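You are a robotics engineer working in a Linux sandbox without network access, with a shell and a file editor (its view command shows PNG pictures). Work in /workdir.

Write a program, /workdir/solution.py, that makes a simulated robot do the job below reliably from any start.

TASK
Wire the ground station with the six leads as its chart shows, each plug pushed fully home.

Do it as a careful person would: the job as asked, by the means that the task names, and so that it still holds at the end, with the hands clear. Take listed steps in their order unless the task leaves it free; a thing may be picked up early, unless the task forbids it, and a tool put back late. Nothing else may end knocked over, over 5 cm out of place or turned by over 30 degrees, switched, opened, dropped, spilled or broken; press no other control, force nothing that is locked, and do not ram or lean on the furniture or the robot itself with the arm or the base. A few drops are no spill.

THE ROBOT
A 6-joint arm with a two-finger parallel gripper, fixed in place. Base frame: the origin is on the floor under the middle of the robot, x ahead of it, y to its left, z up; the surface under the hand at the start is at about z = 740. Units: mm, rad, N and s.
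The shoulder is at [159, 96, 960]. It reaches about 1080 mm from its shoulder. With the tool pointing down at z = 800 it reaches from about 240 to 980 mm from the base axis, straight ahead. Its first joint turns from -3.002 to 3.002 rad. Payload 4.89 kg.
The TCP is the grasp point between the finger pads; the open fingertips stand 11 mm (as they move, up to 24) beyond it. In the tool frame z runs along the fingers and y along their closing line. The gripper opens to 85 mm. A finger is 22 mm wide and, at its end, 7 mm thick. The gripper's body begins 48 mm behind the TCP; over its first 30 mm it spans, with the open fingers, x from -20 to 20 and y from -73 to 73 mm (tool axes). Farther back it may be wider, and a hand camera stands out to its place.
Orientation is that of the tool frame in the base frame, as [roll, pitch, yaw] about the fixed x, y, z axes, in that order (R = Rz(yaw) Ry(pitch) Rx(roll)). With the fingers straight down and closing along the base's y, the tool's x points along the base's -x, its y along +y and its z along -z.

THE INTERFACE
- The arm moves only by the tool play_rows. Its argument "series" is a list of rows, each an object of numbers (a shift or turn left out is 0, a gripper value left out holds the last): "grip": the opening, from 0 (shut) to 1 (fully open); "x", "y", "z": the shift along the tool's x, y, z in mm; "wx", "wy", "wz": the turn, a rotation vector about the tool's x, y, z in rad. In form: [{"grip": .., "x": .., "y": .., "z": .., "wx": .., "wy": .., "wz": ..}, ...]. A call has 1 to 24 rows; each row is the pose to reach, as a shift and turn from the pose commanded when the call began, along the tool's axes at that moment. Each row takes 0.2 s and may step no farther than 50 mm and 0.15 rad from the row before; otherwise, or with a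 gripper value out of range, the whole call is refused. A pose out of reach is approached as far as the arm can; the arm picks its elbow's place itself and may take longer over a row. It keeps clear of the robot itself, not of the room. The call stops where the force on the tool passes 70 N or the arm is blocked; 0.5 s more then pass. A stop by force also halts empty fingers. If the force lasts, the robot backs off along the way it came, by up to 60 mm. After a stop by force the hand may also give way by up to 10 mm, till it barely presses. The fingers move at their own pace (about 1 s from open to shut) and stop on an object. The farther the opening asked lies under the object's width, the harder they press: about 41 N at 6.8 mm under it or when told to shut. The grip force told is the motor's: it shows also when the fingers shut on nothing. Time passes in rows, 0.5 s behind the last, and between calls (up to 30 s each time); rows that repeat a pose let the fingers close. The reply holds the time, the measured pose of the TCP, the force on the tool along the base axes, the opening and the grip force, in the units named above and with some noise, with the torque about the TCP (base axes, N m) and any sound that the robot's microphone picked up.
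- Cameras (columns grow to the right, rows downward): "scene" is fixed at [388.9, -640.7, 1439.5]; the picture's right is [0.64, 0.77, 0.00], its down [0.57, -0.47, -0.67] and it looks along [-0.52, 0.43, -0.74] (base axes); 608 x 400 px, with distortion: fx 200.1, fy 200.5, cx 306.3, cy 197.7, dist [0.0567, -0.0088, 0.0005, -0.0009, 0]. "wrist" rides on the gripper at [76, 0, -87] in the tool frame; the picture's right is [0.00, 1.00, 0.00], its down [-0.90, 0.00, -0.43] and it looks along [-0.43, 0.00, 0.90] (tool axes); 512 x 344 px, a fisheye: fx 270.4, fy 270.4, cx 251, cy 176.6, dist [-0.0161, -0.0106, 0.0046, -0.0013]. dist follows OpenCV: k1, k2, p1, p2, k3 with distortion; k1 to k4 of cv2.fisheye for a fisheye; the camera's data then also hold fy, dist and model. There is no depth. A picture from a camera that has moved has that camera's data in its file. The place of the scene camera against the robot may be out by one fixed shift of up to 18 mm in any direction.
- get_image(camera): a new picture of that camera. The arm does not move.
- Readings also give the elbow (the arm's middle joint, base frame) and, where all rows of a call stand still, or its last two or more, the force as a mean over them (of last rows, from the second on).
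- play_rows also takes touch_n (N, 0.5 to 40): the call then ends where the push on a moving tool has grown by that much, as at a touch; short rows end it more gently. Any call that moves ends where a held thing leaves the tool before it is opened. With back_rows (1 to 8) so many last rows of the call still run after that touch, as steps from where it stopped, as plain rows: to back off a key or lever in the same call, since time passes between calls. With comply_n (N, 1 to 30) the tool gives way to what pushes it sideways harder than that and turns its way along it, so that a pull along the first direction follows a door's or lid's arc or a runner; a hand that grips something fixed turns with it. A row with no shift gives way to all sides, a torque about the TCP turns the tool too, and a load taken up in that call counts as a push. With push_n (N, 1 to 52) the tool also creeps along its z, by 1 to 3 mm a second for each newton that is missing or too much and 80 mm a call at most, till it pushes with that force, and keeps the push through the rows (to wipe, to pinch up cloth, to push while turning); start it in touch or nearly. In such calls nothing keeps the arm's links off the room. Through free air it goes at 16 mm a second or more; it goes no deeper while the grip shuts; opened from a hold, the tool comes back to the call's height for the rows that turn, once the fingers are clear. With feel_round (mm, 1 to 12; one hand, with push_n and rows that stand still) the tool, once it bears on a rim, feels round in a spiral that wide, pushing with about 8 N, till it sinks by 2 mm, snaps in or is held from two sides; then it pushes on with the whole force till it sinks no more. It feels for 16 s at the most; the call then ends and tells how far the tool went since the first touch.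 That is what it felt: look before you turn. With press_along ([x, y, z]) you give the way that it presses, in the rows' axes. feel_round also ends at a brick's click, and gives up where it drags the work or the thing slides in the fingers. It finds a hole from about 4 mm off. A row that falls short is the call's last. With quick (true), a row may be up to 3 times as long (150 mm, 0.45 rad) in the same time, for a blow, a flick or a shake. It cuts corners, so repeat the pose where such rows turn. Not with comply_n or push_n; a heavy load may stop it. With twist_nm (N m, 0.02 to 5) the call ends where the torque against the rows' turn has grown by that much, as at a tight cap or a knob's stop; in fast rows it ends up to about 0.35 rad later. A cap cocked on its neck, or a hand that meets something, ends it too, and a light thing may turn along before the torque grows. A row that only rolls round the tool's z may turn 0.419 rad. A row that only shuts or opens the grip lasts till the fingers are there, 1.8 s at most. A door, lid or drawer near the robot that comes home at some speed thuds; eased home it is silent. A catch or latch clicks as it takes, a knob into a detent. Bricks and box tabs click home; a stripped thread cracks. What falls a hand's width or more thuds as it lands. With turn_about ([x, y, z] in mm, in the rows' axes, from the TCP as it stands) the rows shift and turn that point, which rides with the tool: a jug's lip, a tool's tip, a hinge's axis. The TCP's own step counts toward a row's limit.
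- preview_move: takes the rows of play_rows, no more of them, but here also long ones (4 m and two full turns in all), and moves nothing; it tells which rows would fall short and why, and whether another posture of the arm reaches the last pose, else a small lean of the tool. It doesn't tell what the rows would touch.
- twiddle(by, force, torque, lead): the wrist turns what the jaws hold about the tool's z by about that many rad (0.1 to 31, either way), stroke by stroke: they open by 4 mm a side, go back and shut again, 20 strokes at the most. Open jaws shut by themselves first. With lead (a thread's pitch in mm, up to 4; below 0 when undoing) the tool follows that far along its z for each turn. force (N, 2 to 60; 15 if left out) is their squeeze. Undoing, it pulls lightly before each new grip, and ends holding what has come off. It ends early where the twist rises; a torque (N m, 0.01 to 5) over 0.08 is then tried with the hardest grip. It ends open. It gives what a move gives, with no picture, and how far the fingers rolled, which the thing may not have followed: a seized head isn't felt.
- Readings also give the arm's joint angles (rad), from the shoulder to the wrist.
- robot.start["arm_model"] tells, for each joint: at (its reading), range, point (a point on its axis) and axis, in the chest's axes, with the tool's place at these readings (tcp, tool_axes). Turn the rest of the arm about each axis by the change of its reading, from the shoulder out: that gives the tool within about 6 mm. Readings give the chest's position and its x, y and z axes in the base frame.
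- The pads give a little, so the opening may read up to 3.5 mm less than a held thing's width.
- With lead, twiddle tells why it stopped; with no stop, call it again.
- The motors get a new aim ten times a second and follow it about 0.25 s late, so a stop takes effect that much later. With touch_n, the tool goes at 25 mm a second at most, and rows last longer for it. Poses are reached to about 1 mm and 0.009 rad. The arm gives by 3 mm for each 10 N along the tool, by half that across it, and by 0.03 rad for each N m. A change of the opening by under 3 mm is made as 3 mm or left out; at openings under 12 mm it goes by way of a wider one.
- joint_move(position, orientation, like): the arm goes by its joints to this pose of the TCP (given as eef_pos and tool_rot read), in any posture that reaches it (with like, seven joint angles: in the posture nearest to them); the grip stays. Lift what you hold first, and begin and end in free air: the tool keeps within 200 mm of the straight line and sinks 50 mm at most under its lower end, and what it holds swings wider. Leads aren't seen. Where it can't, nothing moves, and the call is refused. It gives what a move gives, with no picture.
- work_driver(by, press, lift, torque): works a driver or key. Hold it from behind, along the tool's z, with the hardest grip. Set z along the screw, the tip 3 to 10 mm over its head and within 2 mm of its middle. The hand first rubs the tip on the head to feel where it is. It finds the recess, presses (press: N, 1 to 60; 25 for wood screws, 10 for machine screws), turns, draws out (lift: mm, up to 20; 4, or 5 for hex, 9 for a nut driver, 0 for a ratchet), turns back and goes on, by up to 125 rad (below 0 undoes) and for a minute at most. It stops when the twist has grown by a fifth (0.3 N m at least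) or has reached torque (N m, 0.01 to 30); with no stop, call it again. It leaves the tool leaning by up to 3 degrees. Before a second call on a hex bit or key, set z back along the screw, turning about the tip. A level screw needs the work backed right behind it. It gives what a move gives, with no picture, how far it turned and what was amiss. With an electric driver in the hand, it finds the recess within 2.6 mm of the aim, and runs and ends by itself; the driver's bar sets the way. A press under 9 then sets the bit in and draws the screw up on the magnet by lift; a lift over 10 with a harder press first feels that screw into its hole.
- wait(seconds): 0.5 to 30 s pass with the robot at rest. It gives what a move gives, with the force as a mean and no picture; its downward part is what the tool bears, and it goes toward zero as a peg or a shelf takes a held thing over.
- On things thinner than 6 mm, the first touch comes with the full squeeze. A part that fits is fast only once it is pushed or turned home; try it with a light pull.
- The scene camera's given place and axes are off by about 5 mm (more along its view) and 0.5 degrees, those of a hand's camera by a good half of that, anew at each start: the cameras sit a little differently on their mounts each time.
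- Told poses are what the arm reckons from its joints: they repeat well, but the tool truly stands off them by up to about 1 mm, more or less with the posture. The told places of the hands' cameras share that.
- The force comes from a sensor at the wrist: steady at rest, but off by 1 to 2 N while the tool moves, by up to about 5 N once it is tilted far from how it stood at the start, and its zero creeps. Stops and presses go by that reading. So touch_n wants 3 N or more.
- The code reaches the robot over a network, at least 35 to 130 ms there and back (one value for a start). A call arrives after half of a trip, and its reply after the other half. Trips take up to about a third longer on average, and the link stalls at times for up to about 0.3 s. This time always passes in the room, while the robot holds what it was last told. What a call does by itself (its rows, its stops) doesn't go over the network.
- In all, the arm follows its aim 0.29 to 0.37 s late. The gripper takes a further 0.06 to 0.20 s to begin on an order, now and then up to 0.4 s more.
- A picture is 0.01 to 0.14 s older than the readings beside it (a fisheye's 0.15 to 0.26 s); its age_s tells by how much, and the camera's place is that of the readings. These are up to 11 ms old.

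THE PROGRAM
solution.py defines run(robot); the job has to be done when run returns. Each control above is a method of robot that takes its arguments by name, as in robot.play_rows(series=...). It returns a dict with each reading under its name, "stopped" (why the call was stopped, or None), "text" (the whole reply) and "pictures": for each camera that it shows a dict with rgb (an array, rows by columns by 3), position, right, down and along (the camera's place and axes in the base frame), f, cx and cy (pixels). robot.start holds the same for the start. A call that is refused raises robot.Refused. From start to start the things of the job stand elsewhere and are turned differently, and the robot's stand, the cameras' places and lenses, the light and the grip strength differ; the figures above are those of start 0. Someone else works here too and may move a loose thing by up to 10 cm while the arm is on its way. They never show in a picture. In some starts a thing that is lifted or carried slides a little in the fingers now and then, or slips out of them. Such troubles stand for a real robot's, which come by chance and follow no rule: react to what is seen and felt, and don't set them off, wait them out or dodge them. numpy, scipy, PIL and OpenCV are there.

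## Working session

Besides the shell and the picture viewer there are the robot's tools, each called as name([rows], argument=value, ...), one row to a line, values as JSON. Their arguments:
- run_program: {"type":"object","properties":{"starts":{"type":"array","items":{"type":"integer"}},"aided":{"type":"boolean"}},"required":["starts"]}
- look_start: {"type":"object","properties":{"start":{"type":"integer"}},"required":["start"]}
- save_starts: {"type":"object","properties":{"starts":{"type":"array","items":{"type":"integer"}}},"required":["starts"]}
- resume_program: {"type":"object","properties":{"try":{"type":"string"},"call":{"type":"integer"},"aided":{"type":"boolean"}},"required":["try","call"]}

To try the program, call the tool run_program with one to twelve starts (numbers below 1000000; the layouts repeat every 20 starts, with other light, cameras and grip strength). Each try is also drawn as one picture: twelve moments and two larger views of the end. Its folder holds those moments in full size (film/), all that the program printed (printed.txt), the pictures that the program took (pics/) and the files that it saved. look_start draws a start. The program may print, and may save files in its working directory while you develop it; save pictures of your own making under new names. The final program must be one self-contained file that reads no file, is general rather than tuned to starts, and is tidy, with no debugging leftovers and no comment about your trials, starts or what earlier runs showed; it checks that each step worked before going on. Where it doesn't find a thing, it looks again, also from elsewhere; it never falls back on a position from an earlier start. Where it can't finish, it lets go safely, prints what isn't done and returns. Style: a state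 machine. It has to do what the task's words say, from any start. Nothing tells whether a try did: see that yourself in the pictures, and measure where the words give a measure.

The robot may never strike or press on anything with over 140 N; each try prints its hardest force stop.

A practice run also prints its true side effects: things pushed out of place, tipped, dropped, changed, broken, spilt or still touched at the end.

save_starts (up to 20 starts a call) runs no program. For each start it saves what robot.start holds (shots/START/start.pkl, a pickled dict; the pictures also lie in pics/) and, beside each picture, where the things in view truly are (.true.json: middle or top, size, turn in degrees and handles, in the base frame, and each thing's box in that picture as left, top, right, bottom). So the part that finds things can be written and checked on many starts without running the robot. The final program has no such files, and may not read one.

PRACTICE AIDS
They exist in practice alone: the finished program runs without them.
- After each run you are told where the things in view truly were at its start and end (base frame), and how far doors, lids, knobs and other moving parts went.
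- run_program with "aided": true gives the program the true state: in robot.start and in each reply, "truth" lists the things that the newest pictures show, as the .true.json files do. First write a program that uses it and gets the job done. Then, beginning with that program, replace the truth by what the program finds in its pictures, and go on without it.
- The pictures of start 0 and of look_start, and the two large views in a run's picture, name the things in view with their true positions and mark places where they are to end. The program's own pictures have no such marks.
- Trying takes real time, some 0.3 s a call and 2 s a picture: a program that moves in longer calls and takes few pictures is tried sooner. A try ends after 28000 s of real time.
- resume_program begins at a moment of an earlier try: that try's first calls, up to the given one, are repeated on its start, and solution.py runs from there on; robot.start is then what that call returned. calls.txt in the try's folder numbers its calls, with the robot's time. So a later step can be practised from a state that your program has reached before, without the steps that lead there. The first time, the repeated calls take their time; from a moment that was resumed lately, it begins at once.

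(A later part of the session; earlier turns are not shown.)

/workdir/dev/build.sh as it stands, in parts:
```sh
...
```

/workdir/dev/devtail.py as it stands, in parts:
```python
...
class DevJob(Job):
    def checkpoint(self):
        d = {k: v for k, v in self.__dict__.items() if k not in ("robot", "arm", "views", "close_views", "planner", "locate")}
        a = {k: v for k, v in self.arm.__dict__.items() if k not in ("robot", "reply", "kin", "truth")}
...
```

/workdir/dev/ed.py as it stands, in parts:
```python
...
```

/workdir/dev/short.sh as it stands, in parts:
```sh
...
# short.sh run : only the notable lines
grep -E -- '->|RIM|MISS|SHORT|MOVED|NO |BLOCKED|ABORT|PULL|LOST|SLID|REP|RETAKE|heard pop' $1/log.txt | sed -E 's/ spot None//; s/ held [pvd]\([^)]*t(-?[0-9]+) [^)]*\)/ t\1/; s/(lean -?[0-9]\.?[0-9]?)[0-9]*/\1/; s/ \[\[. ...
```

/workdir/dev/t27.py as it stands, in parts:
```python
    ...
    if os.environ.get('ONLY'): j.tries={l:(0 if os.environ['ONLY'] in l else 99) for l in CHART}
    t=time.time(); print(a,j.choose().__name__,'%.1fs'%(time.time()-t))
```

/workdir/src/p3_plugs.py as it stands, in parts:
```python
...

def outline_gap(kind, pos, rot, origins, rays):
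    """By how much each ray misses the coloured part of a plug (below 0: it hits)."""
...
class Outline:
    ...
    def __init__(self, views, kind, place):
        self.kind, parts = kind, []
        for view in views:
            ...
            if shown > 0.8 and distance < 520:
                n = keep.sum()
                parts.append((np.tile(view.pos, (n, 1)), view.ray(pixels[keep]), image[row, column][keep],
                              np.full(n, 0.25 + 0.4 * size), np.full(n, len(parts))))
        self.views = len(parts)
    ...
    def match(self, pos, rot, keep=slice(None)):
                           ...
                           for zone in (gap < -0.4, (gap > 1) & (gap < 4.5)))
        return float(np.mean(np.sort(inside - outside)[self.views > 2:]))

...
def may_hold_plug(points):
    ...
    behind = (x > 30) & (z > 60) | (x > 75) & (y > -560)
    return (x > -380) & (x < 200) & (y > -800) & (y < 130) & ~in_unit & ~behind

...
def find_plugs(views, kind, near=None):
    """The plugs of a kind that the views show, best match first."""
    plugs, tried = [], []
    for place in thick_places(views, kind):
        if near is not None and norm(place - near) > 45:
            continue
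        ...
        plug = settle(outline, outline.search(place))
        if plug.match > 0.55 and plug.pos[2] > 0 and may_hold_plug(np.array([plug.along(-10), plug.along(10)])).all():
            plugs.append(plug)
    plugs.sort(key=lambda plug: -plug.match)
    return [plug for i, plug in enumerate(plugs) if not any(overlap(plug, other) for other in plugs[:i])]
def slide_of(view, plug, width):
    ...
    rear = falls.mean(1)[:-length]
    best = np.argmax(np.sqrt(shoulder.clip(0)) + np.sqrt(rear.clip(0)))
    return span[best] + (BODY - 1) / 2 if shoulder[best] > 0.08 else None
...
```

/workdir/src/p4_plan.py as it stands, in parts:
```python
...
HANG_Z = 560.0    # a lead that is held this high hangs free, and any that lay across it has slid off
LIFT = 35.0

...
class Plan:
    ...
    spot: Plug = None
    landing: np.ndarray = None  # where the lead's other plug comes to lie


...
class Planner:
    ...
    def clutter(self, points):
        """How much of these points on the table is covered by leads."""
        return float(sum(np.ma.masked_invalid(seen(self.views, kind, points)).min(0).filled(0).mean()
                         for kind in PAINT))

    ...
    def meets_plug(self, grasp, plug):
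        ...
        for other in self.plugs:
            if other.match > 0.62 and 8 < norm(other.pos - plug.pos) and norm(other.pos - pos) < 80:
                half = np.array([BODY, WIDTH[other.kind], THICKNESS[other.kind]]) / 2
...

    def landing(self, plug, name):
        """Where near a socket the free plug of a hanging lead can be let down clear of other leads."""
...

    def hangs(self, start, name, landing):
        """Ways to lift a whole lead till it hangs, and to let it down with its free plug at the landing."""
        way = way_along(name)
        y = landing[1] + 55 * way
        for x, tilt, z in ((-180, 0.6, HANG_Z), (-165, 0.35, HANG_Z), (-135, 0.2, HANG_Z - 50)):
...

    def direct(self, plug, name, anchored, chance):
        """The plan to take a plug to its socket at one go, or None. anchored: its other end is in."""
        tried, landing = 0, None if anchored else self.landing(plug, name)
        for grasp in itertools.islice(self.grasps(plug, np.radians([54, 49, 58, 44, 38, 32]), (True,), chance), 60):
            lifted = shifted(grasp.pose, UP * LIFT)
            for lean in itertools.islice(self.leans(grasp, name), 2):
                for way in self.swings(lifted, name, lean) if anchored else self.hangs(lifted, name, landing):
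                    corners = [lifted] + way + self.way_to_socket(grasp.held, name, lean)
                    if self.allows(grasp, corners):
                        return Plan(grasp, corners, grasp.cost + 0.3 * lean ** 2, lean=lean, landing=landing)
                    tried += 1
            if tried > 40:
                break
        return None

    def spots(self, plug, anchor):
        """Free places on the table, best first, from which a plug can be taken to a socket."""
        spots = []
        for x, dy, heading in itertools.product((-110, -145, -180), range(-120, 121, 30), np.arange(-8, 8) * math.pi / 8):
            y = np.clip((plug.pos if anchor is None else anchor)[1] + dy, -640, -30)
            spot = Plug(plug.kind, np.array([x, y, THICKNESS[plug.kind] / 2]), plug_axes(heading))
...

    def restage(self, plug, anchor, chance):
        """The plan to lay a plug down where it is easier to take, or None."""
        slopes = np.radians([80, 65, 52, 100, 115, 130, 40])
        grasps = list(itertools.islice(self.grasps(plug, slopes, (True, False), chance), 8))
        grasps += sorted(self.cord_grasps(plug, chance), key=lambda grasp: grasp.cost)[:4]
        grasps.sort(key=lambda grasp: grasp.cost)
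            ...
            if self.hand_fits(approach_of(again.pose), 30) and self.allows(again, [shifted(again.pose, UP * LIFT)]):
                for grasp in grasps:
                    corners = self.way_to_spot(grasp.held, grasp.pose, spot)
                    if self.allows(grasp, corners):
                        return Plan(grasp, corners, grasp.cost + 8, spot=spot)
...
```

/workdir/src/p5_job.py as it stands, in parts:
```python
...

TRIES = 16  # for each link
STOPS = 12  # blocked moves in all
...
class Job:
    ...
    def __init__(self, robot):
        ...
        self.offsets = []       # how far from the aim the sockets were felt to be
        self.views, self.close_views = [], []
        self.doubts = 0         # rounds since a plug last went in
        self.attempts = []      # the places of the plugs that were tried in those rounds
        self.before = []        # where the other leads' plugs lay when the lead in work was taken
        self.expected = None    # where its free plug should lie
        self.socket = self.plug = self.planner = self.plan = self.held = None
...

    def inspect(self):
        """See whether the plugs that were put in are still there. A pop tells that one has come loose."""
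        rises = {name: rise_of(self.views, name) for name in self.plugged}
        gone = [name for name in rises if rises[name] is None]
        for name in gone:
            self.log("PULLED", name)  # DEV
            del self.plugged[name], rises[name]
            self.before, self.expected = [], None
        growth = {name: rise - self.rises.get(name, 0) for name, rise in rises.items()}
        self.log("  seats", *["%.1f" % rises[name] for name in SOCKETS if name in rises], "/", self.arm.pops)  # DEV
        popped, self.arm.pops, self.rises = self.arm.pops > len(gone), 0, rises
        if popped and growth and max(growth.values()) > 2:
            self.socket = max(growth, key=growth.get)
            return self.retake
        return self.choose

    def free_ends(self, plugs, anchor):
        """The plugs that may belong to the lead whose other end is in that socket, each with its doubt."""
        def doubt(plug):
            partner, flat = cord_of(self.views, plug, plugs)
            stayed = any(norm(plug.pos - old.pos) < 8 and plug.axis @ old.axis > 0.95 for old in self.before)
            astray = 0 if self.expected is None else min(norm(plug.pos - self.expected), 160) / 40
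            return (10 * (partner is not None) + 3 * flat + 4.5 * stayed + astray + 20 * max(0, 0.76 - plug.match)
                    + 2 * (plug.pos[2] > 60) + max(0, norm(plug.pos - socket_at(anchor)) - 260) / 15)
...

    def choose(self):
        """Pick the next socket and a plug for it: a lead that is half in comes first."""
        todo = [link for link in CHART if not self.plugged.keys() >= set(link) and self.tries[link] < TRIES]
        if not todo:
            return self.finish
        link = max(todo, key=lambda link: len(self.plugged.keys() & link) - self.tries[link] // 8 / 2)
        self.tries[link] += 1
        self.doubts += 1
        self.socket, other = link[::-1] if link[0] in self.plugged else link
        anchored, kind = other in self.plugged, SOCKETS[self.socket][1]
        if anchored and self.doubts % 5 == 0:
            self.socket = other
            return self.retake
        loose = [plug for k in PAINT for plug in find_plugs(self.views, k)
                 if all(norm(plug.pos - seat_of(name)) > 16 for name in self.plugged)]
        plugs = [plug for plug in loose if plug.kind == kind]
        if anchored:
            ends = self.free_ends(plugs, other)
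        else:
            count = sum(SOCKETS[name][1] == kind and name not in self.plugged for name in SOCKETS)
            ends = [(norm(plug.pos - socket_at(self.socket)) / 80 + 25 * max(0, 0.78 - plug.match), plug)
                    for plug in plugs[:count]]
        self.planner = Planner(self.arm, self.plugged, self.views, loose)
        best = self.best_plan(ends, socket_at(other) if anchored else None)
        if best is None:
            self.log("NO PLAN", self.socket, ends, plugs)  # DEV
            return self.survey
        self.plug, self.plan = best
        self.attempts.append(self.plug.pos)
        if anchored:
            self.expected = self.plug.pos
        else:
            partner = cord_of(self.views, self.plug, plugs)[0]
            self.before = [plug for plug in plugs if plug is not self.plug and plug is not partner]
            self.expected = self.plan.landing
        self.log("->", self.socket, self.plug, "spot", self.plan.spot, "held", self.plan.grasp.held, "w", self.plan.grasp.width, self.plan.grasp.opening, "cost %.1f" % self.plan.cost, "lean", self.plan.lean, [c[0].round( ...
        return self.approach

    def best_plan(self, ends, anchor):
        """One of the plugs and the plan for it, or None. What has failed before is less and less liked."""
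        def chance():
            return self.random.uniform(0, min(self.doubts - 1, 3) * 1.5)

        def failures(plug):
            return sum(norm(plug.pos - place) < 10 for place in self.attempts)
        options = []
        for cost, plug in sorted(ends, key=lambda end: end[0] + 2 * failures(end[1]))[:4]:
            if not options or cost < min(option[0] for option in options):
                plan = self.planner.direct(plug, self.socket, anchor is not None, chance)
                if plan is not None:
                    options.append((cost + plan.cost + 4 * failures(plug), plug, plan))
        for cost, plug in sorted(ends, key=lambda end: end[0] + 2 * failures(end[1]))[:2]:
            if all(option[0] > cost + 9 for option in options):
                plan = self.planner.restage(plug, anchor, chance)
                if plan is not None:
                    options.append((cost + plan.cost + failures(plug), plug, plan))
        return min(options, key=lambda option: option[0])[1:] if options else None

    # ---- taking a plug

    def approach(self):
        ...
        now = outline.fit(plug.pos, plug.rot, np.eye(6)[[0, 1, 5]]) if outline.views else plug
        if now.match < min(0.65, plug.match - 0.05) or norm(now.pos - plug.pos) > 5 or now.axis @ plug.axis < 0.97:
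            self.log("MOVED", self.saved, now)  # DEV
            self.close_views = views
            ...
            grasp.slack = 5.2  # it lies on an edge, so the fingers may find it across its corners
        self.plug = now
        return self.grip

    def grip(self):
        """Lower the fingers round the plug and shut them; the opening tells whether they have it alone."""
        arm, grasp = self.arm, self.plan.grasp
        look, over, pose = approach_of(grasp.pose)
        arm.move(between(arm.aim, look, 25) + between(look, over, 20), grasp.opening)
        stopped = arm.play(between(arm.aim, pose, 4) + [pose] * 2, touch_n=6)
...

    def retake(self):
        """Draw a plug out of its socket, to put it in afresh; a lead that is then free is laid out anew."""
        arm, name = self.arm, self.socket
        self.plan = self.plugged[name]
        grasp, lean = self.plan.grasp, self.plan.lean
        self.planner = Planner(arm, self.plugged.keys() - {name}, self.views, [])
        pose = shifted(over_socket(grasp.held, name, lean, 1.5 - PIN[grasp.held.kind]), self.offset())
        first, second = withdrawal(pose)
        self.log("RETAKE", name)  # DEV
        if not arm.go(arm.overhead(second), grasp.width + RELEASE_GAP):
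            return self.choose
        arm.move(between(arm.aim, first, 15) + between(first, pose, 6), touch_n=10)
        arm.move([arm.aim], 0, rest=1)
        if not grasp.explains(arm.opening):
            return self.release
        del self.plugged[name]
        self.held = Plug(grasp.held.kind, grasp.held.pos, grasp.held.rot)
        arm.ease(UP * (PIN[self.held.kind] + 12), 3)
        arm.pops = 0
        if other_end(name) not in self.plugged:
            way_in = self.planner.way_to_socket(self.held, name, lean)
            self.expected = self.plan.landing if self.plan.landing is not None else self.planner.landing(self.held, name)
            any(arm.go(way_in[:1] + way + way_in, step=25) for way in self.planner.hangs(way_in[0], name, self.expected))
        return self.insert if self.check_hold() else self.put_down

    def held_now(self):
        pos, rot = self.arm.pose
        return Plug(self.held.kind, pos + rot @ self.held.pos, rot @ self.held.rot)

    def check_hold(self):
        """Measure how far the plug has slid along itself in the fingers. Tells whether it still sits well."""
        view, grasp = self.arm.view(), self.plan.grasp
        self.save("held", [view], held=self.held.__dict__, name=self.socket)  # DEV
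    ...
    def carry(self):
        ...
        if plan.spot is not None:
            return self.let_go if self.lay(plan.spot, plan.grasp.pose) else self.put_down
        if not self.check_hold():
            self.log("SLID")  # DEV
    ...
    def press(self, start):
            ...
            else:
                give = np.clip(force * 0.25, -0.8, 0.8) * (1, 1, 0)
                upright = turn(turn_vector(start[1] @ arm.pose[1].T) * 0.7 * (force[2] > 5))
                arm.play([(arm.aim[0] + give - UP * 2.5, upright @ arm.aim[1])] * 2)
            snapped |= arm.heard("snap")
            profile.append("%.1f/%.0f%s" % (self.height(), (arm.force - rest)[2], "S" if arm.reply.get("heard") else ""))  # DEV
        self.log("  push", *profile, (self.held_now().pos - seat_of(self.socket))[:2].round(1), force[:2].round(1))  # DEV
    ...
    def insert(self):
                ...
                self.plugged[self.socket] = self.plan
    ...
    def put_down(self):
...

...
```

View /workdir/view/a.png

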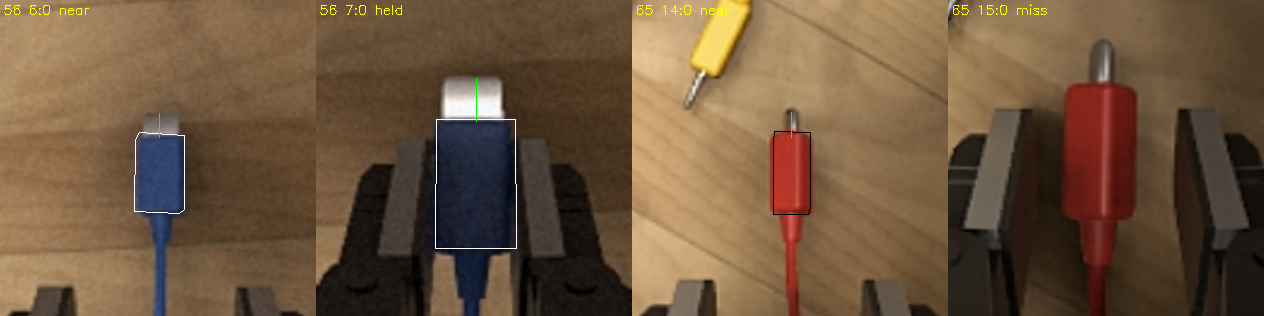

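```bash
cd /workdir && python3 - <<'E'
exec(open('dev/ed.py').read())
# slide
sub(P3,"best = np.argmax(np.sqrt(shoulder.clip(0)) + np.sqrt(rear.clip(0)))","best = np.argmax((np.sqrt(shoulder.clip(0)) + np.sqrt(rear.clip(0))) * (shoulder > 0.08))")
# match weights by nearness
sub(P3,"self.kind, parts = kind, []","self.kind, self.weights, parts = kind, [], []")
sub(P3,"""                n = keep.sum()
""","""                n = keep.sum()
                self.weights.append(distance ** -2)
""")
sub(P3,"""        return float(np.mean(np.sort(inside - outside)[self.views > 2:]))""","""        best = np.argsort(inside - outside)[self.views > 2:]
        return float(np.average((inside - outside)[best], weights=np.take(self.weights, best)))""")
sub(P3,"""        if plug.match > 0.55 and plug.pos[2] > 0 and may_hold_plug(np.array([plug.along(-10), plug.along(10)])).all():
            plugs.append(plug)
""","""        plug.match -= 0.2 * covered(views, kind, grid(plug.pos, plug.axis, plug.rot[:, 1], (18, 21), (-2, 0, 2)))
        inside = may_hold_plug(np.array([plug.along(-10), plug.along(10)])).all()
        if inside and plug.pos[2] > 0 and plug.match > (0.47 if plug.pos[2] < 16 else 0.6):
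            plugs.append(plug)
""")
sub(P3,'''def outline_gap(''','''def covered(views, kind, points):
    """The share of these points at which every view shows the lead's colour."""
    return float(np.ma.masked_invalid(seen(views, kind, points)).min(0).filled(0).mean())


def outline_gap(''')
sub(P3,"(x > -380)","(x > -335)")
sub(P3,'''    """The plugs of a kind that the views show, best match first."""''','''    """The plugs of a kind that the views show, best first. Colour ahead of the shoulder counts against one."""''')
sub(P4,"""        return float(sum(np.ma.masked_invalid(seen(self.views, kind, points)).min(0).filled(0).mean()
                         for kind in PAINT))""","""        return sum(covered(self.views, kind, points) for kind in PAINT)""")
sub(P4,"other.match > 0.62","other.match > 0.55")
block(P4,"    def landing(self, plug, name):","    def hangs(",'''    def landing(self, name, others):
        """Where near a socket the free plug of a hanging lead comes down clear of those plugs, and the cost."""
        lines = np.array([other.along(d) for other in others for d in range(20, -180, -20)] + [UP * 999])

        def cost(place):
            gaps = np.linalg.norm(lines - place, axis=1)
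            return np.exp(-(gaps / 45) ** 2).sum() + ((place[1] - middle) / 70) ** 2 + max(0, place[1] + 80) / 10
        middle = SOCKETS[name][0] - TRAIL * way_along(name)
        best = min((np.array([-135, middle + shift, 6]) for shift in range(-100, 101, 10)), key=cost)
        return best, cost(best)

''')
sub(P4,"y = landing[1] + 55 * way","y = landing[1] + TRAIL * way")
sub(P4,"LIFT = 35.0","TRAIL = 40.0      # its free plug comes down this far to the side of the hand\nLIFT = 35.0")
block(P4,"    def direct(self","    def spots(",'''    def direct(self, plug, name, anchored, chance):
        """The plan to take a plug to its socket at one go, or None. anchored: its other end is in."""
        others = [other for other in self.plugs if other is not plug]
        partner = None if anchored else cord_of(self.views, plug, [p for p in others if p.kind == plug.kind])[0]
        others = [other for other in others if other is not partner]
        landing, crowding = (plug.pos, 0) if anchored else self.landing(name, others)
        tried = 0
        for grasp in itertools.islice(self.grasps(plug, np.radians([54, 49, 58, 44, 38, 32]), (True,), chance), 60):
            lifted = shifted(grasp.pose, UP * LIFT)
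            for lean in itertools.islice(self.leans(grasp, name), 2):
                for way in self.swings(lifted, name, lean) if anchored else self.hangs(lifted, name, landing):
                    corners = [lifted] + way + self.way_to_socket(grasp.held, name, lean)
                    if self.allows(grasp, corners):
                        return Plan(grasp, corners, grasp.cost + 0.3 * lean ** 2 + crowding, lean, None, landing, others)
                    tried += 1
            if tried > 40:
                break
        return None

''')
sub(P4,"""    landing: np.ndarray = None  # where the lead's other plug comes to lie
""","""    landing: np.ndarray = None  # where the lead's free plug comes to lie
    others: list = None         # the plugs of the other leads
""")
sub(P4,'''    def restage(self, plug, anchor, chance):
        """The plan to lay a plug down where it is easier to take, or None."""''','''    def restage(self, plug, anchor, chance, failures):
        """The plan to lay a plug down where it is easier to take, or None. After failures, its cord is taken."""''')
sub(P4,"""        grasps += sorted(self.cord_grasps""","""        for grasp in grasps:
            grasp.cost += 2 * failures + 20 * max(0, 0.65 - plug.match)
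        grasps += sorted(self.cord_grasps""")
# job
sub(P5,"TRIES = 16  # for each link","TRIES = 24  # for each link")
sub(P5,"""        self.attempts = []      # the places""","""        self.stuck = 0          # of those, the rounds since a lead was last laid out anew
        self.attempts = []      # the places""")
sub(P5,"the places of the plugs that were tried in those rounds","the places of the plugs that were tried in vain")
block(P5,"    def inspect(self):","    def free_ends(",'''    def inspect(self):
        """See whether the plugs that were put in are still there. A pop tells that one has come loose."""
        rises = {name: rise_of(self.views, name) for name in self.plugged}
        gone = [name for name in rises if rises[name] is None]
        for name in gone:
            self.log("PULLED", name)  # DEV
            del self.plugged[name], rises[name]
            self.before, self.expected = [], None
        growth = {name: rise - self.rises.get(name, 0) for name, rise in rises.items()}
        self.log("  seats", *["%.1f" % rises[name] for name in SOCKETS if name in rises], "/", self.arm.pops)  # DEV
        popped, self.arm.pops, self.rises = self.arm.pops > len(gone), 0, rises
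        self.find_loose()
        if popped and growth and max(growth.values()) > 2:
            self.socket = max(growth, key=growth.get)
            return self.retake
        return self.choose

    def find_loose(self):
        self.loose = [plug for kind in PAINT for plug in find_plugs(self.views, kind)
                      if all(norm(plug.pos - seat_of(name)) > 16 for name in self.plugged)]
        self.planner = Planner(self.arm, self.plugged, self.views, self.loose)

''')
sub(P5,"self.views, self.close_views = [], []\n","self.views, self.close_views, self.loose = [], [], []\n")
block(P5,"    def choose(self):","    def best_plan(",'''    def choose(self):
        """Pick the next socket and a plug for it: a lead that is half in comes first."""
        todo = [link for link in CHART if not self.plugged.keys() >= set(link) and self.tries[link] < TRIES]
        if not todo:
            return self.finish
        link = max(todo, key=lambda link: len(self.plugged.keys() & link) - self.tries[link] // 12 / 2)
        self.tries[link] += 1
        self.doubts += 1
        self.stuck += 1
        self.socket, other = link[::-1] if link[0] in self.plugged else link
        anchored, kind = other in self.plugged, SOCKETS[self.socket][1]
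        half_in = [name for name in self.plugged if other_end(name) not in self.plugged and SOCKETS[name][1] == kind]
        if anchored and (self.stuck > 5 or len(half_in) > 1 and self.in_work != link):
            self.socket, self.stuck, self.in_work = other, 0, link
            return self.retake
        plugs = [plug for plug in self.loose if plug.kind == kind]
        if self.in_work != link:
            self.before, self.expected, self.in_work = [], None, link
        if anchored:
            ends = self.free_ends(plugs, other)
        else:
            count = sum(SOCKETS[name][1] == kind and name not in self.plugged for name in SOCKETS)
            ends = [(norm(plug.pos - socket_at(self.socket)) / 80 + 25 * max(0, 0.8 - plug.match), plug)
                    for plug in plugs[:count]]
        best = self.best_plan(ends, socket_at(other) if anchored else None)
        if best is None:
            self.log("NO PLAN", self.socket, ends, plugs)  # DEV
            self.stuck += 1
            return self.survey
        self.plug, self.plan = best
        self.attempts.append(self.plug.pos)
        if anchored:
            self.expected = self.plug.pos
        elif self.plan.spot is None:
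            self.before, self.expected = self.plan.others, self.plan.landing
        self.log("->", self.socket, self.plug, "spot", self.plan.spot, "held", self.plan.grasp.held, "w", self.plan.grasp.width, self.plan.grasp.opening, "cost %.1f" % self.plan.cost, "lean", self.plan.lean, [c[0].round().tolist() for c in self.plan.corners[2:3]])  # DEV
        return self.approach

    def failures(self, plug):
        return sum(norm(plug.pos - place) < 10 for place in self.attempts)

''')
sub(P5,"self.before, self.expected = [], None\n        growth","self.in_work = None\n        growth")
sub(P5,"""        self.before = []        # where the other leads' plugs lay when the lead in work was taken
""","""        self.in_work = None     # the link whose lead was last handled
        self.before = []        # where the other leads' plugs lay when that lead was taken
""")
block(P5,"    def best_plan(","    # ---- taking a plug",'''    def best_plan(self, ends, anchor):
        """One of the plugs and the plan for it, or None. What has failed before is less and less liked."""
        def chance():
            return self.random.uniform(0, min(self.doubts - 1, 3) * 1.5)
        ends = sorted(ends, key=lambda end: end[0] + 2 * self.failures(end[1]))
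        options = []
        for cost, plug in ends[:4]:
            if not options or cost < min(option[0] for option in options):
                plan = self.planner.direct(plug, self.socket, anchor is not None, chance)
                if plan is not None:
                    options.append((cost + plan.cost + 5 * self.failures(plug), plug, plan))
        for cost, plug in ends[:2]:
            if all(option[0] > cost + 9 for option in options):
                plan = self.planner.restage(plug, anchor, chance, self.failures(plug))
                if plan is not None:
                    options.append((cost + plan.cost + self.failures(plug), plug, plan))
        return min(options, key=lambda option: option[0])[1:] if options else None

''')
sub(P5,"""        if now.match < min(0.65, plug.match - 0.05) or norm(now.pos - plug.pos) > 5 or now.axis @ plug.axis < 0.97:
""","""        enough = min(0.65, plug.match - 0.05) - 0.08 * min(self.failures(plug) - 1, 3)
        if now.match < enough or norm(now.pos - plug.pos) > 5 or now.axis @ plug.axis < 0.97:
""")
sub(P5,"""        self.plug = now
        return self.grip
""","""        self.plug = now
        self.planner.plugs = [other for kind in PAINT for other in find_plugs(views + self.views, kind, grasp.pose[0])]
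        if self.planner.meets_plug(grasp, now):
            self.log("CROWDED", self.planner.plugs)  # DEV
            self.close_views = views
            return self.survey
        return self.grip
""")
sub(P3,"if near is not None and norm(place - near) > 45:","if near is not None and norm(place - near) > 50:")
block(P5,"    def retake(self):","    def held_now(",'''    def retake(self):
        """Draw a plug out of its socket, to put it in afresh; a lead that is then free is laid out anew."""
        arm, name = self.arm, self.socket
        self.plan = self.plugged[name]
        grasp, lean = self.plan.grasp, self.plan.lean
        self.planner = Planner(arm, self.plugged.keys() - {name}, self.views, self.loose)
        pose = shifted(over_socket(grasp.held, name, lean, 1.5 - PIN[grasp.held.kind]), self.offset())
        first, second = withdrawal(pose)
        self.log("RETAKE", name)  # DEV
        if not arm.go(arm.overhead(second), grasp.width + RELEASE_GAP):
            return self.survey
        arm.move(between(arm.aim, first, 15) + between(first, pose, 6), touch_n=10)
        arm.move([arm.aim], 0, rest=1)
        if not grasp.explains(arm.opening):
            return self.release
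        del self.plugged[name]
        self.held = Plug(grasp.held.kind, grasp.held.pos, grasp.held.rot)
        arm.ease(UP * (PIN[self.held.kind] + 12), 3)
        arm.pops = 0
        return self.lay_out if other_end(name) not in self.plugged else self.align

    def lay_out(self):
        """Lift the held lead till it hangs and let its free plug down on a clear place."""
        way_in = self.planner.way_to_socket(self.held, self.socket, self.plan.lean)
        self.in_work = next(link for link in CHART if self.socket in link)
        self.before, self.expected = self.loose, self.planner.landing(self.socket, self.loose)[0]
        for way in self.planner.hangs(way_in[0], self.socket, self.expected):
            if self.arm.go(way_in[:1] + way + way_in, step=25):
                return self.align
        return self.put_down

''')
sub(P5,"""        return self.insert if self.check_hold() else self.put_down

    # ---- plugging in
""","""        return self.align

    # ---- plugging in

    def align(self):
        return self.insert if self.check_hold() else self.put_down
""")
sub(P5,"""            return self.let_go if self.lay(plan.spot, plan.grasp.pose) else self.put_down
""","""            self.stuck = min(self.stuck, 4) if self.stuck < 6 else self.stuck
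            return self.let_go if self.lay(plan.spot, plan.grasp.pose) else self.put_down
""")
sub(P5,"""            self.stuck = min(self.stuck, 4) if self.stuck < 6 else self.stuck
""","""            self.stuck -= 0.6
""")
sub(P5,"self.held, self.doubts, self.attempts = None, 0, []","self.held, self.doubts, self.stuck, self.attempts = None, 0, 0, []")
sub(P5,"""                give = np.clip(force * 0.25, -0.8, 0.8) * (1, 1, 0)
""","""                give = np.clip(force * 0.25, -0.8, 0.8)
                if entered:  # a pin that is found far off is aslant, and the hand pulls it upright
                    astray = self.held_now().pos - seat_of(self.socket) - self.offset()
                    give = np.clip(np.clip(astray + give, -3, 3) - astray, -1.2, 1.2)
""")
sub(P5,"arm.aim[0] + give - UP * 2.5","arm.aim[0] + (give[0], give[1], -2.5)")
sub(P5,"""        any(self.lay(spot, self.arm.pose) for spot in spots[:30])
""","""        for spot in spots[:30]:
            if self.lay(spot, self.arm.pose):
                break
""")
E
sed -i 's/"close_views", "planner", "locate")/"close_views", "planner", "locate", "loose")/' dev/devtail.py
sed -i 's/t=time.time(); print(a,j.choose/t=time.time(); j.find_loose(); j.attempts=[np.array(x) for x in eval(os.environ.get("ATT","[]"))]; j.doubts=len(j.attempts); print(a,j.choose/' dev/t27.py
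H=1 python3 dev/bench.py; python3 dev/t27.py 029_start54:41 029_start54:55 029_start66:21 2>&1 | tail -8 | cut -c1-250; python3 dev/t27.py 028_start66:17 028_start66:21 029_start54:1 | cut -c1-250
```

```text
('029_start54', 25, 'video') [v(-121.8 -578.0 6.0 h-29 t-0 r0 m0.90), v(-101.1 -539.1 6.0 h-29 t-0 r0 m0.88), v(-111.2 -252.3 6.8 h48 t-11 r17 m0.69), v(-130.5 -246.4 8.0 h77 t-2 r21 m0.64)]
('029_start54', 41, 'video') [v(-111.0 -253.0 6.6 h46 t-12 r-11 m0.71), v(-129.7 -245.1 6.0 h75 t-0 r0 m0.69), v(-148.0 -300.9 1.7 h79 t6 r-5 m0.50)]
('029_start54', 43, 'video') [v(-130.3 -244.8 7.9 h74 t0 r22 m0.72), v(-111.2 -253.3 6.9 h47 t-13 r28 m0.70), v(-71.2 -664.6 1.0 h128 t-45 r41 m0.50)]
('029_start54', 55, 'video') [v(-144.8 -198.7 6.0 h49 t-0 r0 m0.60), v(-138.6 -216.5 6.0 h21 t-0 r0 m0.55), v(-203.6 -256.3 2.4 h-140 t5 r-8 m0.51), v(-228.3 -281.0 6.0 h66 t-0 r0 m0.48)]
('028_start66', 21, 'power') [p(-120.8 -353.1 8.6 h-86 t9 r-31 m0.52)]
('028_start66', 27, 'power') [p(-127.6 -317.4 9.7 h-165 t14 r1 m0.84), p(-104.7 -356.9 6.0 h22 t-0 r0 m0.79), p(-121.8 -340.6 6.0 h51 t-0 r0 m0.75)]
('029_start58', 37, 'power') [p(-112.4 -289.2 7.3 h-141 t3 r6 m0.79)]
('029_start58', 67, 'video') [v(-193.4 -483.0 6.0 h-11 t-0 r0 m0.85), v(-207.9 -523.6 6.0 h-21 t-0 r0 m0.83)]
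029_start54:41 approach 10.5s
-> MONITOR IN v(-144.8 -198.7 6.0 h49 t-0 r0 m0.60) spot None held v(-3.8 0.0 26.7 h-0 t-36 r-0 m0.00) w 12.0 28.0 cost 5.1 lean 0 [[-180.0, -476.0, 560.0]]
029_start54:55 approach 9.2s
Traceback (most recent call last):
  File "/workdir/dev/t27.py", line 4, in <module>
    run,n=a.split(':'); V,pl,_=loadv(glob.glob(f'runs/{run}/v{int(n):03d}_*')[0]); s=int(run.split('start')[1])
                                     ~~~~~~~~~~~~~~~~~~~~~~~~~~~~~~~~~~~~~~~~^^^
IndexError: list index out of range
-> POWER 5V p(-109.6 -28.5 6.0 h5 t-0 r0 m0.90) spot None held p(-2.2 0.0 24.4 h-0 t-36 r0 m0.00) w 12.0 28.0 cost 1.5 lean 0 [[-180.0, -320.0, 560.0]]
028_start66:17 approach 10.5s
  ends p(-120.8 -353.1 8.6 h-86 t9 r-31 m0.52) 4.8 off None
-> RECORDER 5V p(-120.8 -353.1 8.6 h-86 t9 r-31 m0.52) spot None held p(-1.6 0.0 23.6 h-0 t-36 r0 m0.00) w 12.0 28.0 cost 2.2 lean 0 [[-75.0, -276.0, 104.0]]
028_start66:21 approach 9.7s
-> MODEM USB d(-116.3 -64.2 4.0 h10 t-0 r0 m0.95) spot None held d(-3.3 -0.0 26.1 h0 t-36 r-0 m0.00) w 16.0 32.0 cost 1.8 lean 0 [[-180.0, -50.0, 560.0]]
029_start54:1 approach 8.8s
```

```bash
cd /workdir && python3 - <<'E'
exec(open('dev/ed.py').read())
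sub(P5,"20 * max(0, 0.76 - plug.match)","30 * max(0, 0.8 - plug.match)")
E
cat > dev/drop.py <<'E'


_carry = Job.carry
def carry(self):
    arm, plan = self.arm, self.plan
    if not hasattr(self, "luck"):
        self.luck, self.drops = np.random.default_rng(int(abs(arm.mount).sum() * 1e6)), 0
    if plan.spot is not None or self.drops >= 4 or self.luck.uniform() > 0.3:
        return _carry(self)
    self.drops += 1
    arm.move(between(arm.aim, shifted(arm.aim, UP * LIFT), 9), rest=1)
    way = arm.kin.through([arm.aim] + plan.corners[1:], 25)
    arm.move(way[:self.luck.integers(1, len(way) + 1)], rest=0)
    self.log("DROP at", arm.pose[0].round())
    arm.play([arm.aim] * 3, 30)
    arm.play([arm.aim] * 3, 0)
    raise Blocked("dropped")
Job.carry = carry
E
sed -i 's/|RETAKE|/|RETAKE|DROP|CROWD|PUT|SWEEP|/' dev/short.sh
DOUBTS=12 EXTRA=dev/drop.py dev/build.sh && cp -r src old/src_v3b
```

```text
1645 solution.py
```

run_program(starts=[54,58,67,68,72,73])

```text
start 54: the program ran to its end; ended at 1535 s after 1236 calls; force stops 0; side effects: none; picture: runs/030_start54/film.png
truly, at the start (base frame, mm): power lead middle [444.0, -124.0, 743.0]; power plug middle [551.0, -169.0, 746.0], turned 56.0 degrees; power plug middle [526.0, -206.0, 746.0], turned 56.0 degrees; power lead middle [274.0, -334.0, 745.0]; power plug middle [341.0, -421.0, 746.0], turned 21.0 degrees; power plug middle [306.0, -450.0, 746.0], turned 26.0 degrees; power lead middle [180.0, -413.0, 743.0]; power plug middle [268.0, -489.0, 746.0], turned 38.0 degrees; power plug middle [233.0, -516.0, 746.0], turned 38.0 degrees; video lead middle [290.0, -300.0, 743.0]; video plug middle [407.0, -319.0, 746.0], turned 69.0 degrees; video plug middle [392.0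, -360.0, 746.0], turned 70.0 degrees; video lead middle [117.0, -480.0, 743.0]; video plug middle [171.0, -585.0, 746.0], turned 16.0 degrees; video plug middle [129.0, -598.0, 746.0], turned 16.0 degrees; data lead middle [389.0, -190.0, 742.0]
truly, at the end (base frame, mm): power lead middle [484.0, -414.0, 832.0]; power plug middle [571.0, -324.0, 797.0], turned -45.0 degrees; power plug middle [385.0, -511.0, 797.0], turned -45.0 degrees; power lead middle [438.0, -553.0, 815.0]; power plug middle [427.0, -468.0, 797.0], turned 14.0 degrees; power plug middle [361.0, -535.0, 797.0], turned -135.0 degrees; power lead middle [343.0, -645.0, 847.0]; power plug middle [337.0, -559.0, 797.0], turned -44.0 degrees; power plug middle [256.0, -639.0, 797.0], turned -135.0 degrees; video lead middle [384.0, -538.0, 836.0]; video plug middle [286.0, -610.0, 795.0], turned 45.0 degrees; video plug middle [451.0, -444.0, 795.0], turned -46.0 degrees; video lead middle [562.0, -377.0, 843.0]; video plug middle [475.0, -420.0, 794.0], turned -135.0 degrees; video plug middle [546.0, -349.0, 795.0], turned -134.0 degrees; data lead middle [575.0, -380.0, 819.0]
All six leads are plugged in.

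start 58: the program ran to its end; ended at 1440 s after 1031 calls; force stops 0; side effects: none; picture: runs/030_start58/film.png
truly, at the start (base frame, mm): power lead middle [476.0, -165.0, 743.0]; power plug middle [592.0, -172.0, 746.0], turned 75.0 degrees; power plug middle [581.0, -214.0, 746.0], turned 75.0 degrees; power lead middle [309.0, -367.0, 743.0]; power plug middle [410.0, -414.0, 746.0], turned 63.0 degrees; power plug middle [390.0, -454.0, 746.0], turned 63.0 degrees; power lead middle [202.0, -389.0, 743.0]; power plug middle [316.0, -413.0, 746.0], turned 68.0 degrees; power plug middle [299.0, -453.0, 746.0], turned 66.0 degrees; video lead middle [378.0, -322.0, 743.0]; video plug middle [486.0, -370.0, 746.0], turned 55.0 degrees; video plug middle [461.0, -406.0, 746.0], turned 55.0 degrees; video lead middle [150.0, -383.0, 744.0]; video plug middle [217.0, -480.0, 746.0], turned 28.0 degrees; video plug middle [177.0, -499.0, 746.0], turned 24.0 degrees; data lead middle [408.0, -261.0, 742.0]
truly, at the end (base frame, mm): power lead middle [554.0, -423.0, 840.0]; power plug middle [642.0, -324.0, 797.0], turned 44.0 degrees; power plug middle [455.0, -511.0, 797.0], turned -135.0 degrees; power lead middle [506.0, -545.0, 805.0]; power plug middle [497.0, -468.0, 797.0], turned 45.0 degrees; power plug middle [431.0, -535.0, 797.0], turned -135.0 degrees; power lead middle [415.0, -621.0, 817.0]; power plug middle [407.0, -559.0, 797.0], turned -45.0 degrees; power plug middle [327.0, -639.0, 797.0], turned -135.0 degrees; video lead middle [600.0, -382.0, 811.0]; video plug middle [617.0, -349.0, 795.0], turned -45.0 degrees; video plug middle [546.0, -420.0, 795.0], turned 45.0 degrees; video lead middle [468.0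, -553.0, 870.0]; video plug middle [522.0, -444.0, 795.0], turned 45.0 degrees; data lead middle [650.0, -353.0, 820.0]; data plug middle [693.0, -273.0, 797.0], turned -135.0 degrees
All six leads are plugged in.

start 67: the program ran to its end; ended at 1328 s after 944 calls; force stops 0; side effects: none; picture: runs/030_start67/film.png
truly, at the start (base frame, mm): power lead middle [546.0, -300.0, 743.0]; power plug middle [656.0, -339.0, 746.0], turned 59.0 degrees; power plug middle [633.0, -377.0, 746.0], turned 59.0 degrees; power lead middle [389.0, -468.0, 743.0]; power plug middle [451.0, -566.0, 746.0], turned 21.0 degrees; power plug middle [410.0, -581.0, 746.0], turned 22.0 degrees; power lead middle [242.0, -518.0, 743.0]; power plug middle [329.0, -594.0, 746.0], turned 38.0 degrees; power plug middle [295.0, -621.0, 746.0], turned 38.0 degrees; video lead middle [386.0, -398.0, 744.0]; video plug middle [481.0, -454.0, 746.0], turned 39.0 degrees; video plug middle [458.0, -502.0, 746.0], turned 45.0 degrees; video lead middle [119.0, -586.0, 742.0]; video plug middle [215.0, -654.0, 746.0], turned 44.0 degrees; video plug middle [183.0, -685.0, 746.0], turned 44.0 degrees; data lead middle [461.0, -370.0, 742.0]
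truly, at the end (base frame, mm): power lead middle [579.0, -598.0, 839.0]; power plug middle [455.0, -652.0, 797.0], turned 45.0 degrees; power plug middle [642.0, -465.0, 797.0], turned -135.0 degrees; power lead middle [514.0, -679.0, 823.0]; power plug middle [498.0, -610.0, 797.0], turned -45.0 degrees; power plug middle [431.0, -676.0, 797.0], turned -45.0 degrees; power lead middle [419.0, -766.0, 845.0]; power plug middle [407.0, -700.0, 797.0], turned -45.0 degrees; power plug middle [327.0, -781.0, 797.0], turned -135.0 degrees; video lead middle [615.0, -554.0, 809.0]; video plug middle [616.0, -491.0, 795.0], turned -45.0 degrees; video plug middle [546.0, -561.0, 795.0], turned -135.0 degrees; video lead middle [433.0, -684.0, 817.0]; video plug middle [356.0, -751.0, 795.0], turned -135.0 degrees; video plug middle [522.0, -585.0, 794.0], turned 135.0 degrees; data lead middle [647.0, -520.0, 809.0]
All six leads are plugged in.

start 68: the program ran to its end; ended at 1168 s after 815 calls; force stops 0; side effects: none; picture: runs/030_start68/film.png
truly, at the start (base frame, mm): power lead middle [513.0, -232.0, 743.0]; power plug middle [601.0, -307.0, 746.0], turned 39.0 degrees; power plug middle [567.0, -334.0, 746.0], turned 39.0 degrees; power lead middle [275.0, -435.0, 743.0]; power plug middle [366.0, -507.0, 746.0], turned 41.0 degrees; power plug middle [333.0, -535.0, 746.0], turned 41.0 degrees; power lead middle [197.0, -533.0, 743.0]; power plug middle [305.0, -576.0, 746.0], turned 57.0 degrees; power plug middle [281.0, -613.0, 746.0], turned 57.0 degrees; video lead middle [379.0, -399.0, 743.0]; video plug middle [481.0, -459.0, 746.0], turned 49.0 degrees; video plug middle [452.0, -492.0, 746.0], turned 49.0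 degrees; video lead middle [140.0, -566.0, 744.0]; video plug middle [204.0, -665.0, 746.0], turned 21.0 degrees; video plug middle [163.0, -681.0, 746.0], turned 21.0 degrees; data lead middle [370.0, -319.0, 742.0]
truly, at the end (base frame, mm): power lead middle [524.0, -532.0, 842.0]; power plug middle [607.0, -430.0, 797.0], turned -46.0 degrees; power plug middle [420.0, -617.0, 797.0], turned -135.0 degrees; power lead middle [388.0, -719.0, 821.0]; power plug middle [372.0, -665.0, 797.0], turned 45.0 degrees; power plug middle [291.0, -746.0, 797.0], turned -135.0 degrees; power lead middle [473.0, -642.0, 806.0]; power plug middle [396.0, -641.0, 797.0], turned 45.0 degrees; power plug middle [462.0, -574.0, 797.0], turned -45.0 degrees; video lead middle [589.0, -483.0, 835.0]; video plug middle [581.0, -455.0, 795.0], turned 46.0 degrees; video plug middle [510.0, -526.0, 794.0], turned -134.0 degrees; video lead middle [398.0, -653.0, 820.0]; video plug middle [321.0, -716.0, 795.0], turned -135.0 degrees; video plug middle [486.0, -550.0, 795.0], turned 44.0 degrees; data lead middle [609.0, -483.0, 810.0]
All six leads are plugged in.

start 72: the program ran to its end; ended at 327 s after 310 calls; force stops 0; side effects: gs data0 b on the floor; picture: runs/030_start72/film.png
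truly, at the start (base frame, mm): power lead middle [544.0, -136.0, 743.0]; power plug middle [650.0, -185.0, 746.0], turned 54.0 degrees; power plug middle [624.0, -221.0, 746.0], turned 54.0 degrees; power lead middle [280.0, -361.0, 743.0]; power plug middle [394.0, -377.0, 746.0], turned 71.0 degrees; power plug middle [380.0, -419.0, 746.0], turned 71.0 degrees; power lead middle [245.0, -432.0, 743.0]; power plug middle [357.0, -464.0, 746.0], turned 63.0 degrees; power plug middle [336.0, -503.0, 746.0], turned 63.0 degrees; video lead middle [407.0, -235.0, 745.0]; video plug middle [473.0, -333.0, 746.0], turned 23.0 degrees; video plug middle [432.0, -350.0, 746.0], turned 25.0 degrees; video lead middle [175.0, -511.0, 743.0]; video plug middle [284.0, -557.0, 746.0], turned 56.0 degrees; video plug middle [259.0, -594.0, 746.0], turned 56.0 degrees; data lead middle [454.0, -260.0, 743.0]
truly, at the end (base frame, mm): power lead middle [560.0, -117.0, 743.0]; power plug middle [651.0, -185.0, 746.0], turned 46.0 degrees; power plug middle [622.0, -218.0, 746.0], turned 43.0 degrees; power lead middle [280.0, -361.0, 743.0]; power plug middle [394.0, -377.0, 746.0], turned 71.0 degrees; power plug middle [380.0, -419.0, 746.0], turned 71.0 degrees; power lead middle [245.0, -432.0, 743.0]; power plug middle [357.0, -464.0, 746.0], turned 63.0 degrees; power plug middle [336.0, -503.0, 746.0], turned 63.0 degrees; video lead middle [511.0, -227.0, 743.0]; video plug middle [486.0, -336.0, 746.0], turned -29.0 degrees; video plug middle [451.0, -333.0, 746.0], turned -21.0 degrees; video lead middle [175.0, -511.0, 743.0]; video plug middle [284.0, -557.0, 746.0], turned 56.0 degrees; video plug middle [259.0, -594.0, 746.0], turned 56.0 degrees
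Not plugged in: MODEM USB, RECEIVER 9V, RECEIVER OUT, RECORDER USB, RECORDER IN, RECORDER OUT, RECORDER 5V, POWER 9V, POWER 5V, POWER 12V, MONITOR IN, MONITOR 12V

start 73: the program ran to its end; ended at 1499 s after 1057 calls; force stops 0; side effects: none; picture: runs/030_start73/film.png
truly, at the start (base frame, mm): power lead middle [572.0, -222.0, 743.0]; power plug middle [688.0, -222.0, 746.0], turned 79.0 degrees; power plug middle [680.0, -265.0, 746.0], turned 79.0 degrees; power lead middle [477.0, -397.0, 743.0]; power plug middle [576.0, -457.0, 746.0], turned 48.0 degrees; power plug middle [546.0, -490.0, 746.0], turned 48.0 degrees; power lead middle [395.0, -477.0, 743.0]; power plug middle [490.0, -542.0, 746.0], turned 45.0 degrees; power plug middle [459.0, -573.0, 746.0], turned 45.0 degrees; video lead middle [544.0, -343.0, 743.0]; video plug middle [646.0, -402.0, 746.0], turned 49.0 degrees; video plug middle [617.0, -435.0, 746.0], turned 49.0 degrees; video lead middle [298.0, -509.0, 743.0]; video plug middle [392.0, -580.0, 746.0], turned 42.0 degrees; video plug middle [359.0, -610.0, 746.0], turned 42.0 degrees; data lead middle [496.0, -270.0, 742.0]
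truly, at the end (base frame, mm): power lead middle [713.0, -510.0, 865.0]; power plug middle [783.0, -395.0, 797.0], turned 45.0 degrees; power plug middle [597.0, -581.0, 797.0], turned -135.0 degrees; power lead middle [634.0, -625.0, 806.0]; power plug middle [639.0, -539.0, 797.0], turned -42.0 degrees; power plug middle [573.0, -606.0, 797.0], turned -135.0 degrees; power lead middle [552.0, -692.0, 814.0]; power plug middle [468.0, -710.0, 797.0], turned 45.0 degrees; power plug middle [549.0, -629.0, 797.0], turned 135.0 degrees; video lead middle [769.0, -446.0, 829.0]; video plug middle [758.0, -420.0, 795.0], turned 45.0 degrees; video plug middle [687.0, -491.0, 795.0], turned -135.0 degrees; video lead middle [586.0, -621.0, 828.0]; video plug middle [498.0, -680.0, 794.0], turned -135.0 degrees; video plug middle [663.0, -515.0, 795.0], turned -135.0 degrees; data lead middle [788.0, -450.0, 818.0]
All six leads are plugged in.
```

```bash
cd /workdir; for s in 54 58 67 68 73; do echo "== $s:" $(dev/short.sh runs/030_start$s 90 | grep -v -- 'RIM' | sed -E 's/-> ([A-Z]+ [A-Z0-9]+) .*spot.*/RESTAGE \1/; s/BLOCKED.*dropped.*//' | grep -v -- '-> ' | tr '\n' ';') ; done; dev/short.sh runs/030_start72 | head -8; C=2 python3 dev/top.py runs/030_start72 1 3
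```

```text
== 54: 746 DROP at [-169. -90. 560.];749 ;941 MOVED 44 v(-126.3 -263.6 4.3 h-139 t16 r14 m0.31);959 RESTAGE MONITOR IN;1057 DROP at [-150. -274. 560.];1061 ;1127 DROP at [ -96. -476. 156.];1130 ;1132 PUT DOWN;1189 BLOCKED in carry the arm fell short [-164. -538. 560.] [0. 0. 0.] 11.9 scene 30;1190 PUT DOWN;1196 BLOCKED in let_go the arm fell short [-164. -539. 561.] [ 0. -0. 0.] 27.9 scene 31;1246 BLOCKED in carry the arm fell short [-164. -479. 560.] [ 0. -0. 0.] 11.9 scene 33;1248 PUT DOWN;1253 BLOCKED in let_go the arm fell short [-164. -479. 562.] [0. 0. 0.] 27.9 scene 34;1307 BLOCKED in carry the arm fell short [-162. -470. 560.] [-0. -0. 0.] 16.7 scene 36;1308 PUT DOWN;1313 BLOCKED in let_go the arm fell short [-163. -470. 562.] [-0. -0. 0.] 28.6 scene 37;1357 NO CARRY;1357 PUT DOWN;
== 58: 183 DROP at [-123. -142. 74.];187 ;238 DROP at [-101. -151. 109.];241 ;454 DROP at [-108. -422. 112.];458 ;759 DROP at [-171. -213. 560.];763 ;810 SHORT;1242 MOVED 52 v(-195.0 -483.0 6.0 h-9 t-0 r0 m0.46);
== 67: 93 DROP at [-174. -60. 444.];96 ;229 SLID;229 PUT DOWN;453 DROP at [-117. -451. 83.];457 ;592 DROP at [-179. -366. 561.];595 ;970 DROP at [-154. -35. 489.];973 ;
== 68: 260 DROP at [-180. -480. 560.];264 ;738 DROP at [-103. -131. 112.];742 ;
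== 73: 87 BLOCKED in carry stopped in row 10: the held thing left the tool; the command [-190. -1;348 DROP at [-169. -434. 560.];352 ;493 DROP at [-117. -453. 73.];496 ;716 DROP at [ -38. -277. 94.];719 ;970 SHORT 1.8;972 heard pop [ -21. -106. 89.];984 SWEEP;1208 MOVED 52 v(-152.1 -524.6 6.0 h-1 t-0 r0 m0.51);1405 DROP at [-113. -394. 94.];1408 ;
53 -> MODEM USB d(-79.5 -100.0 4.0 h20 t-0 r0 m0.91) t-36 w 16.0 32.0 cost 1.7 lean 0
91 DROP at [-167.  -98.  560.]
94 BLOCKED in carry dropped [-167.  -98.  560.] [-0.  0.  0.] 0.0 scene 2
117 NO PLAN MODEM USB [] []
137 NO PLAN MODEM USB [] []
157 NO PLAN MODEM USB [] []
178 NO PLAN MODEM USB [] []
198 NO PLAN MODEM USB [] []
```

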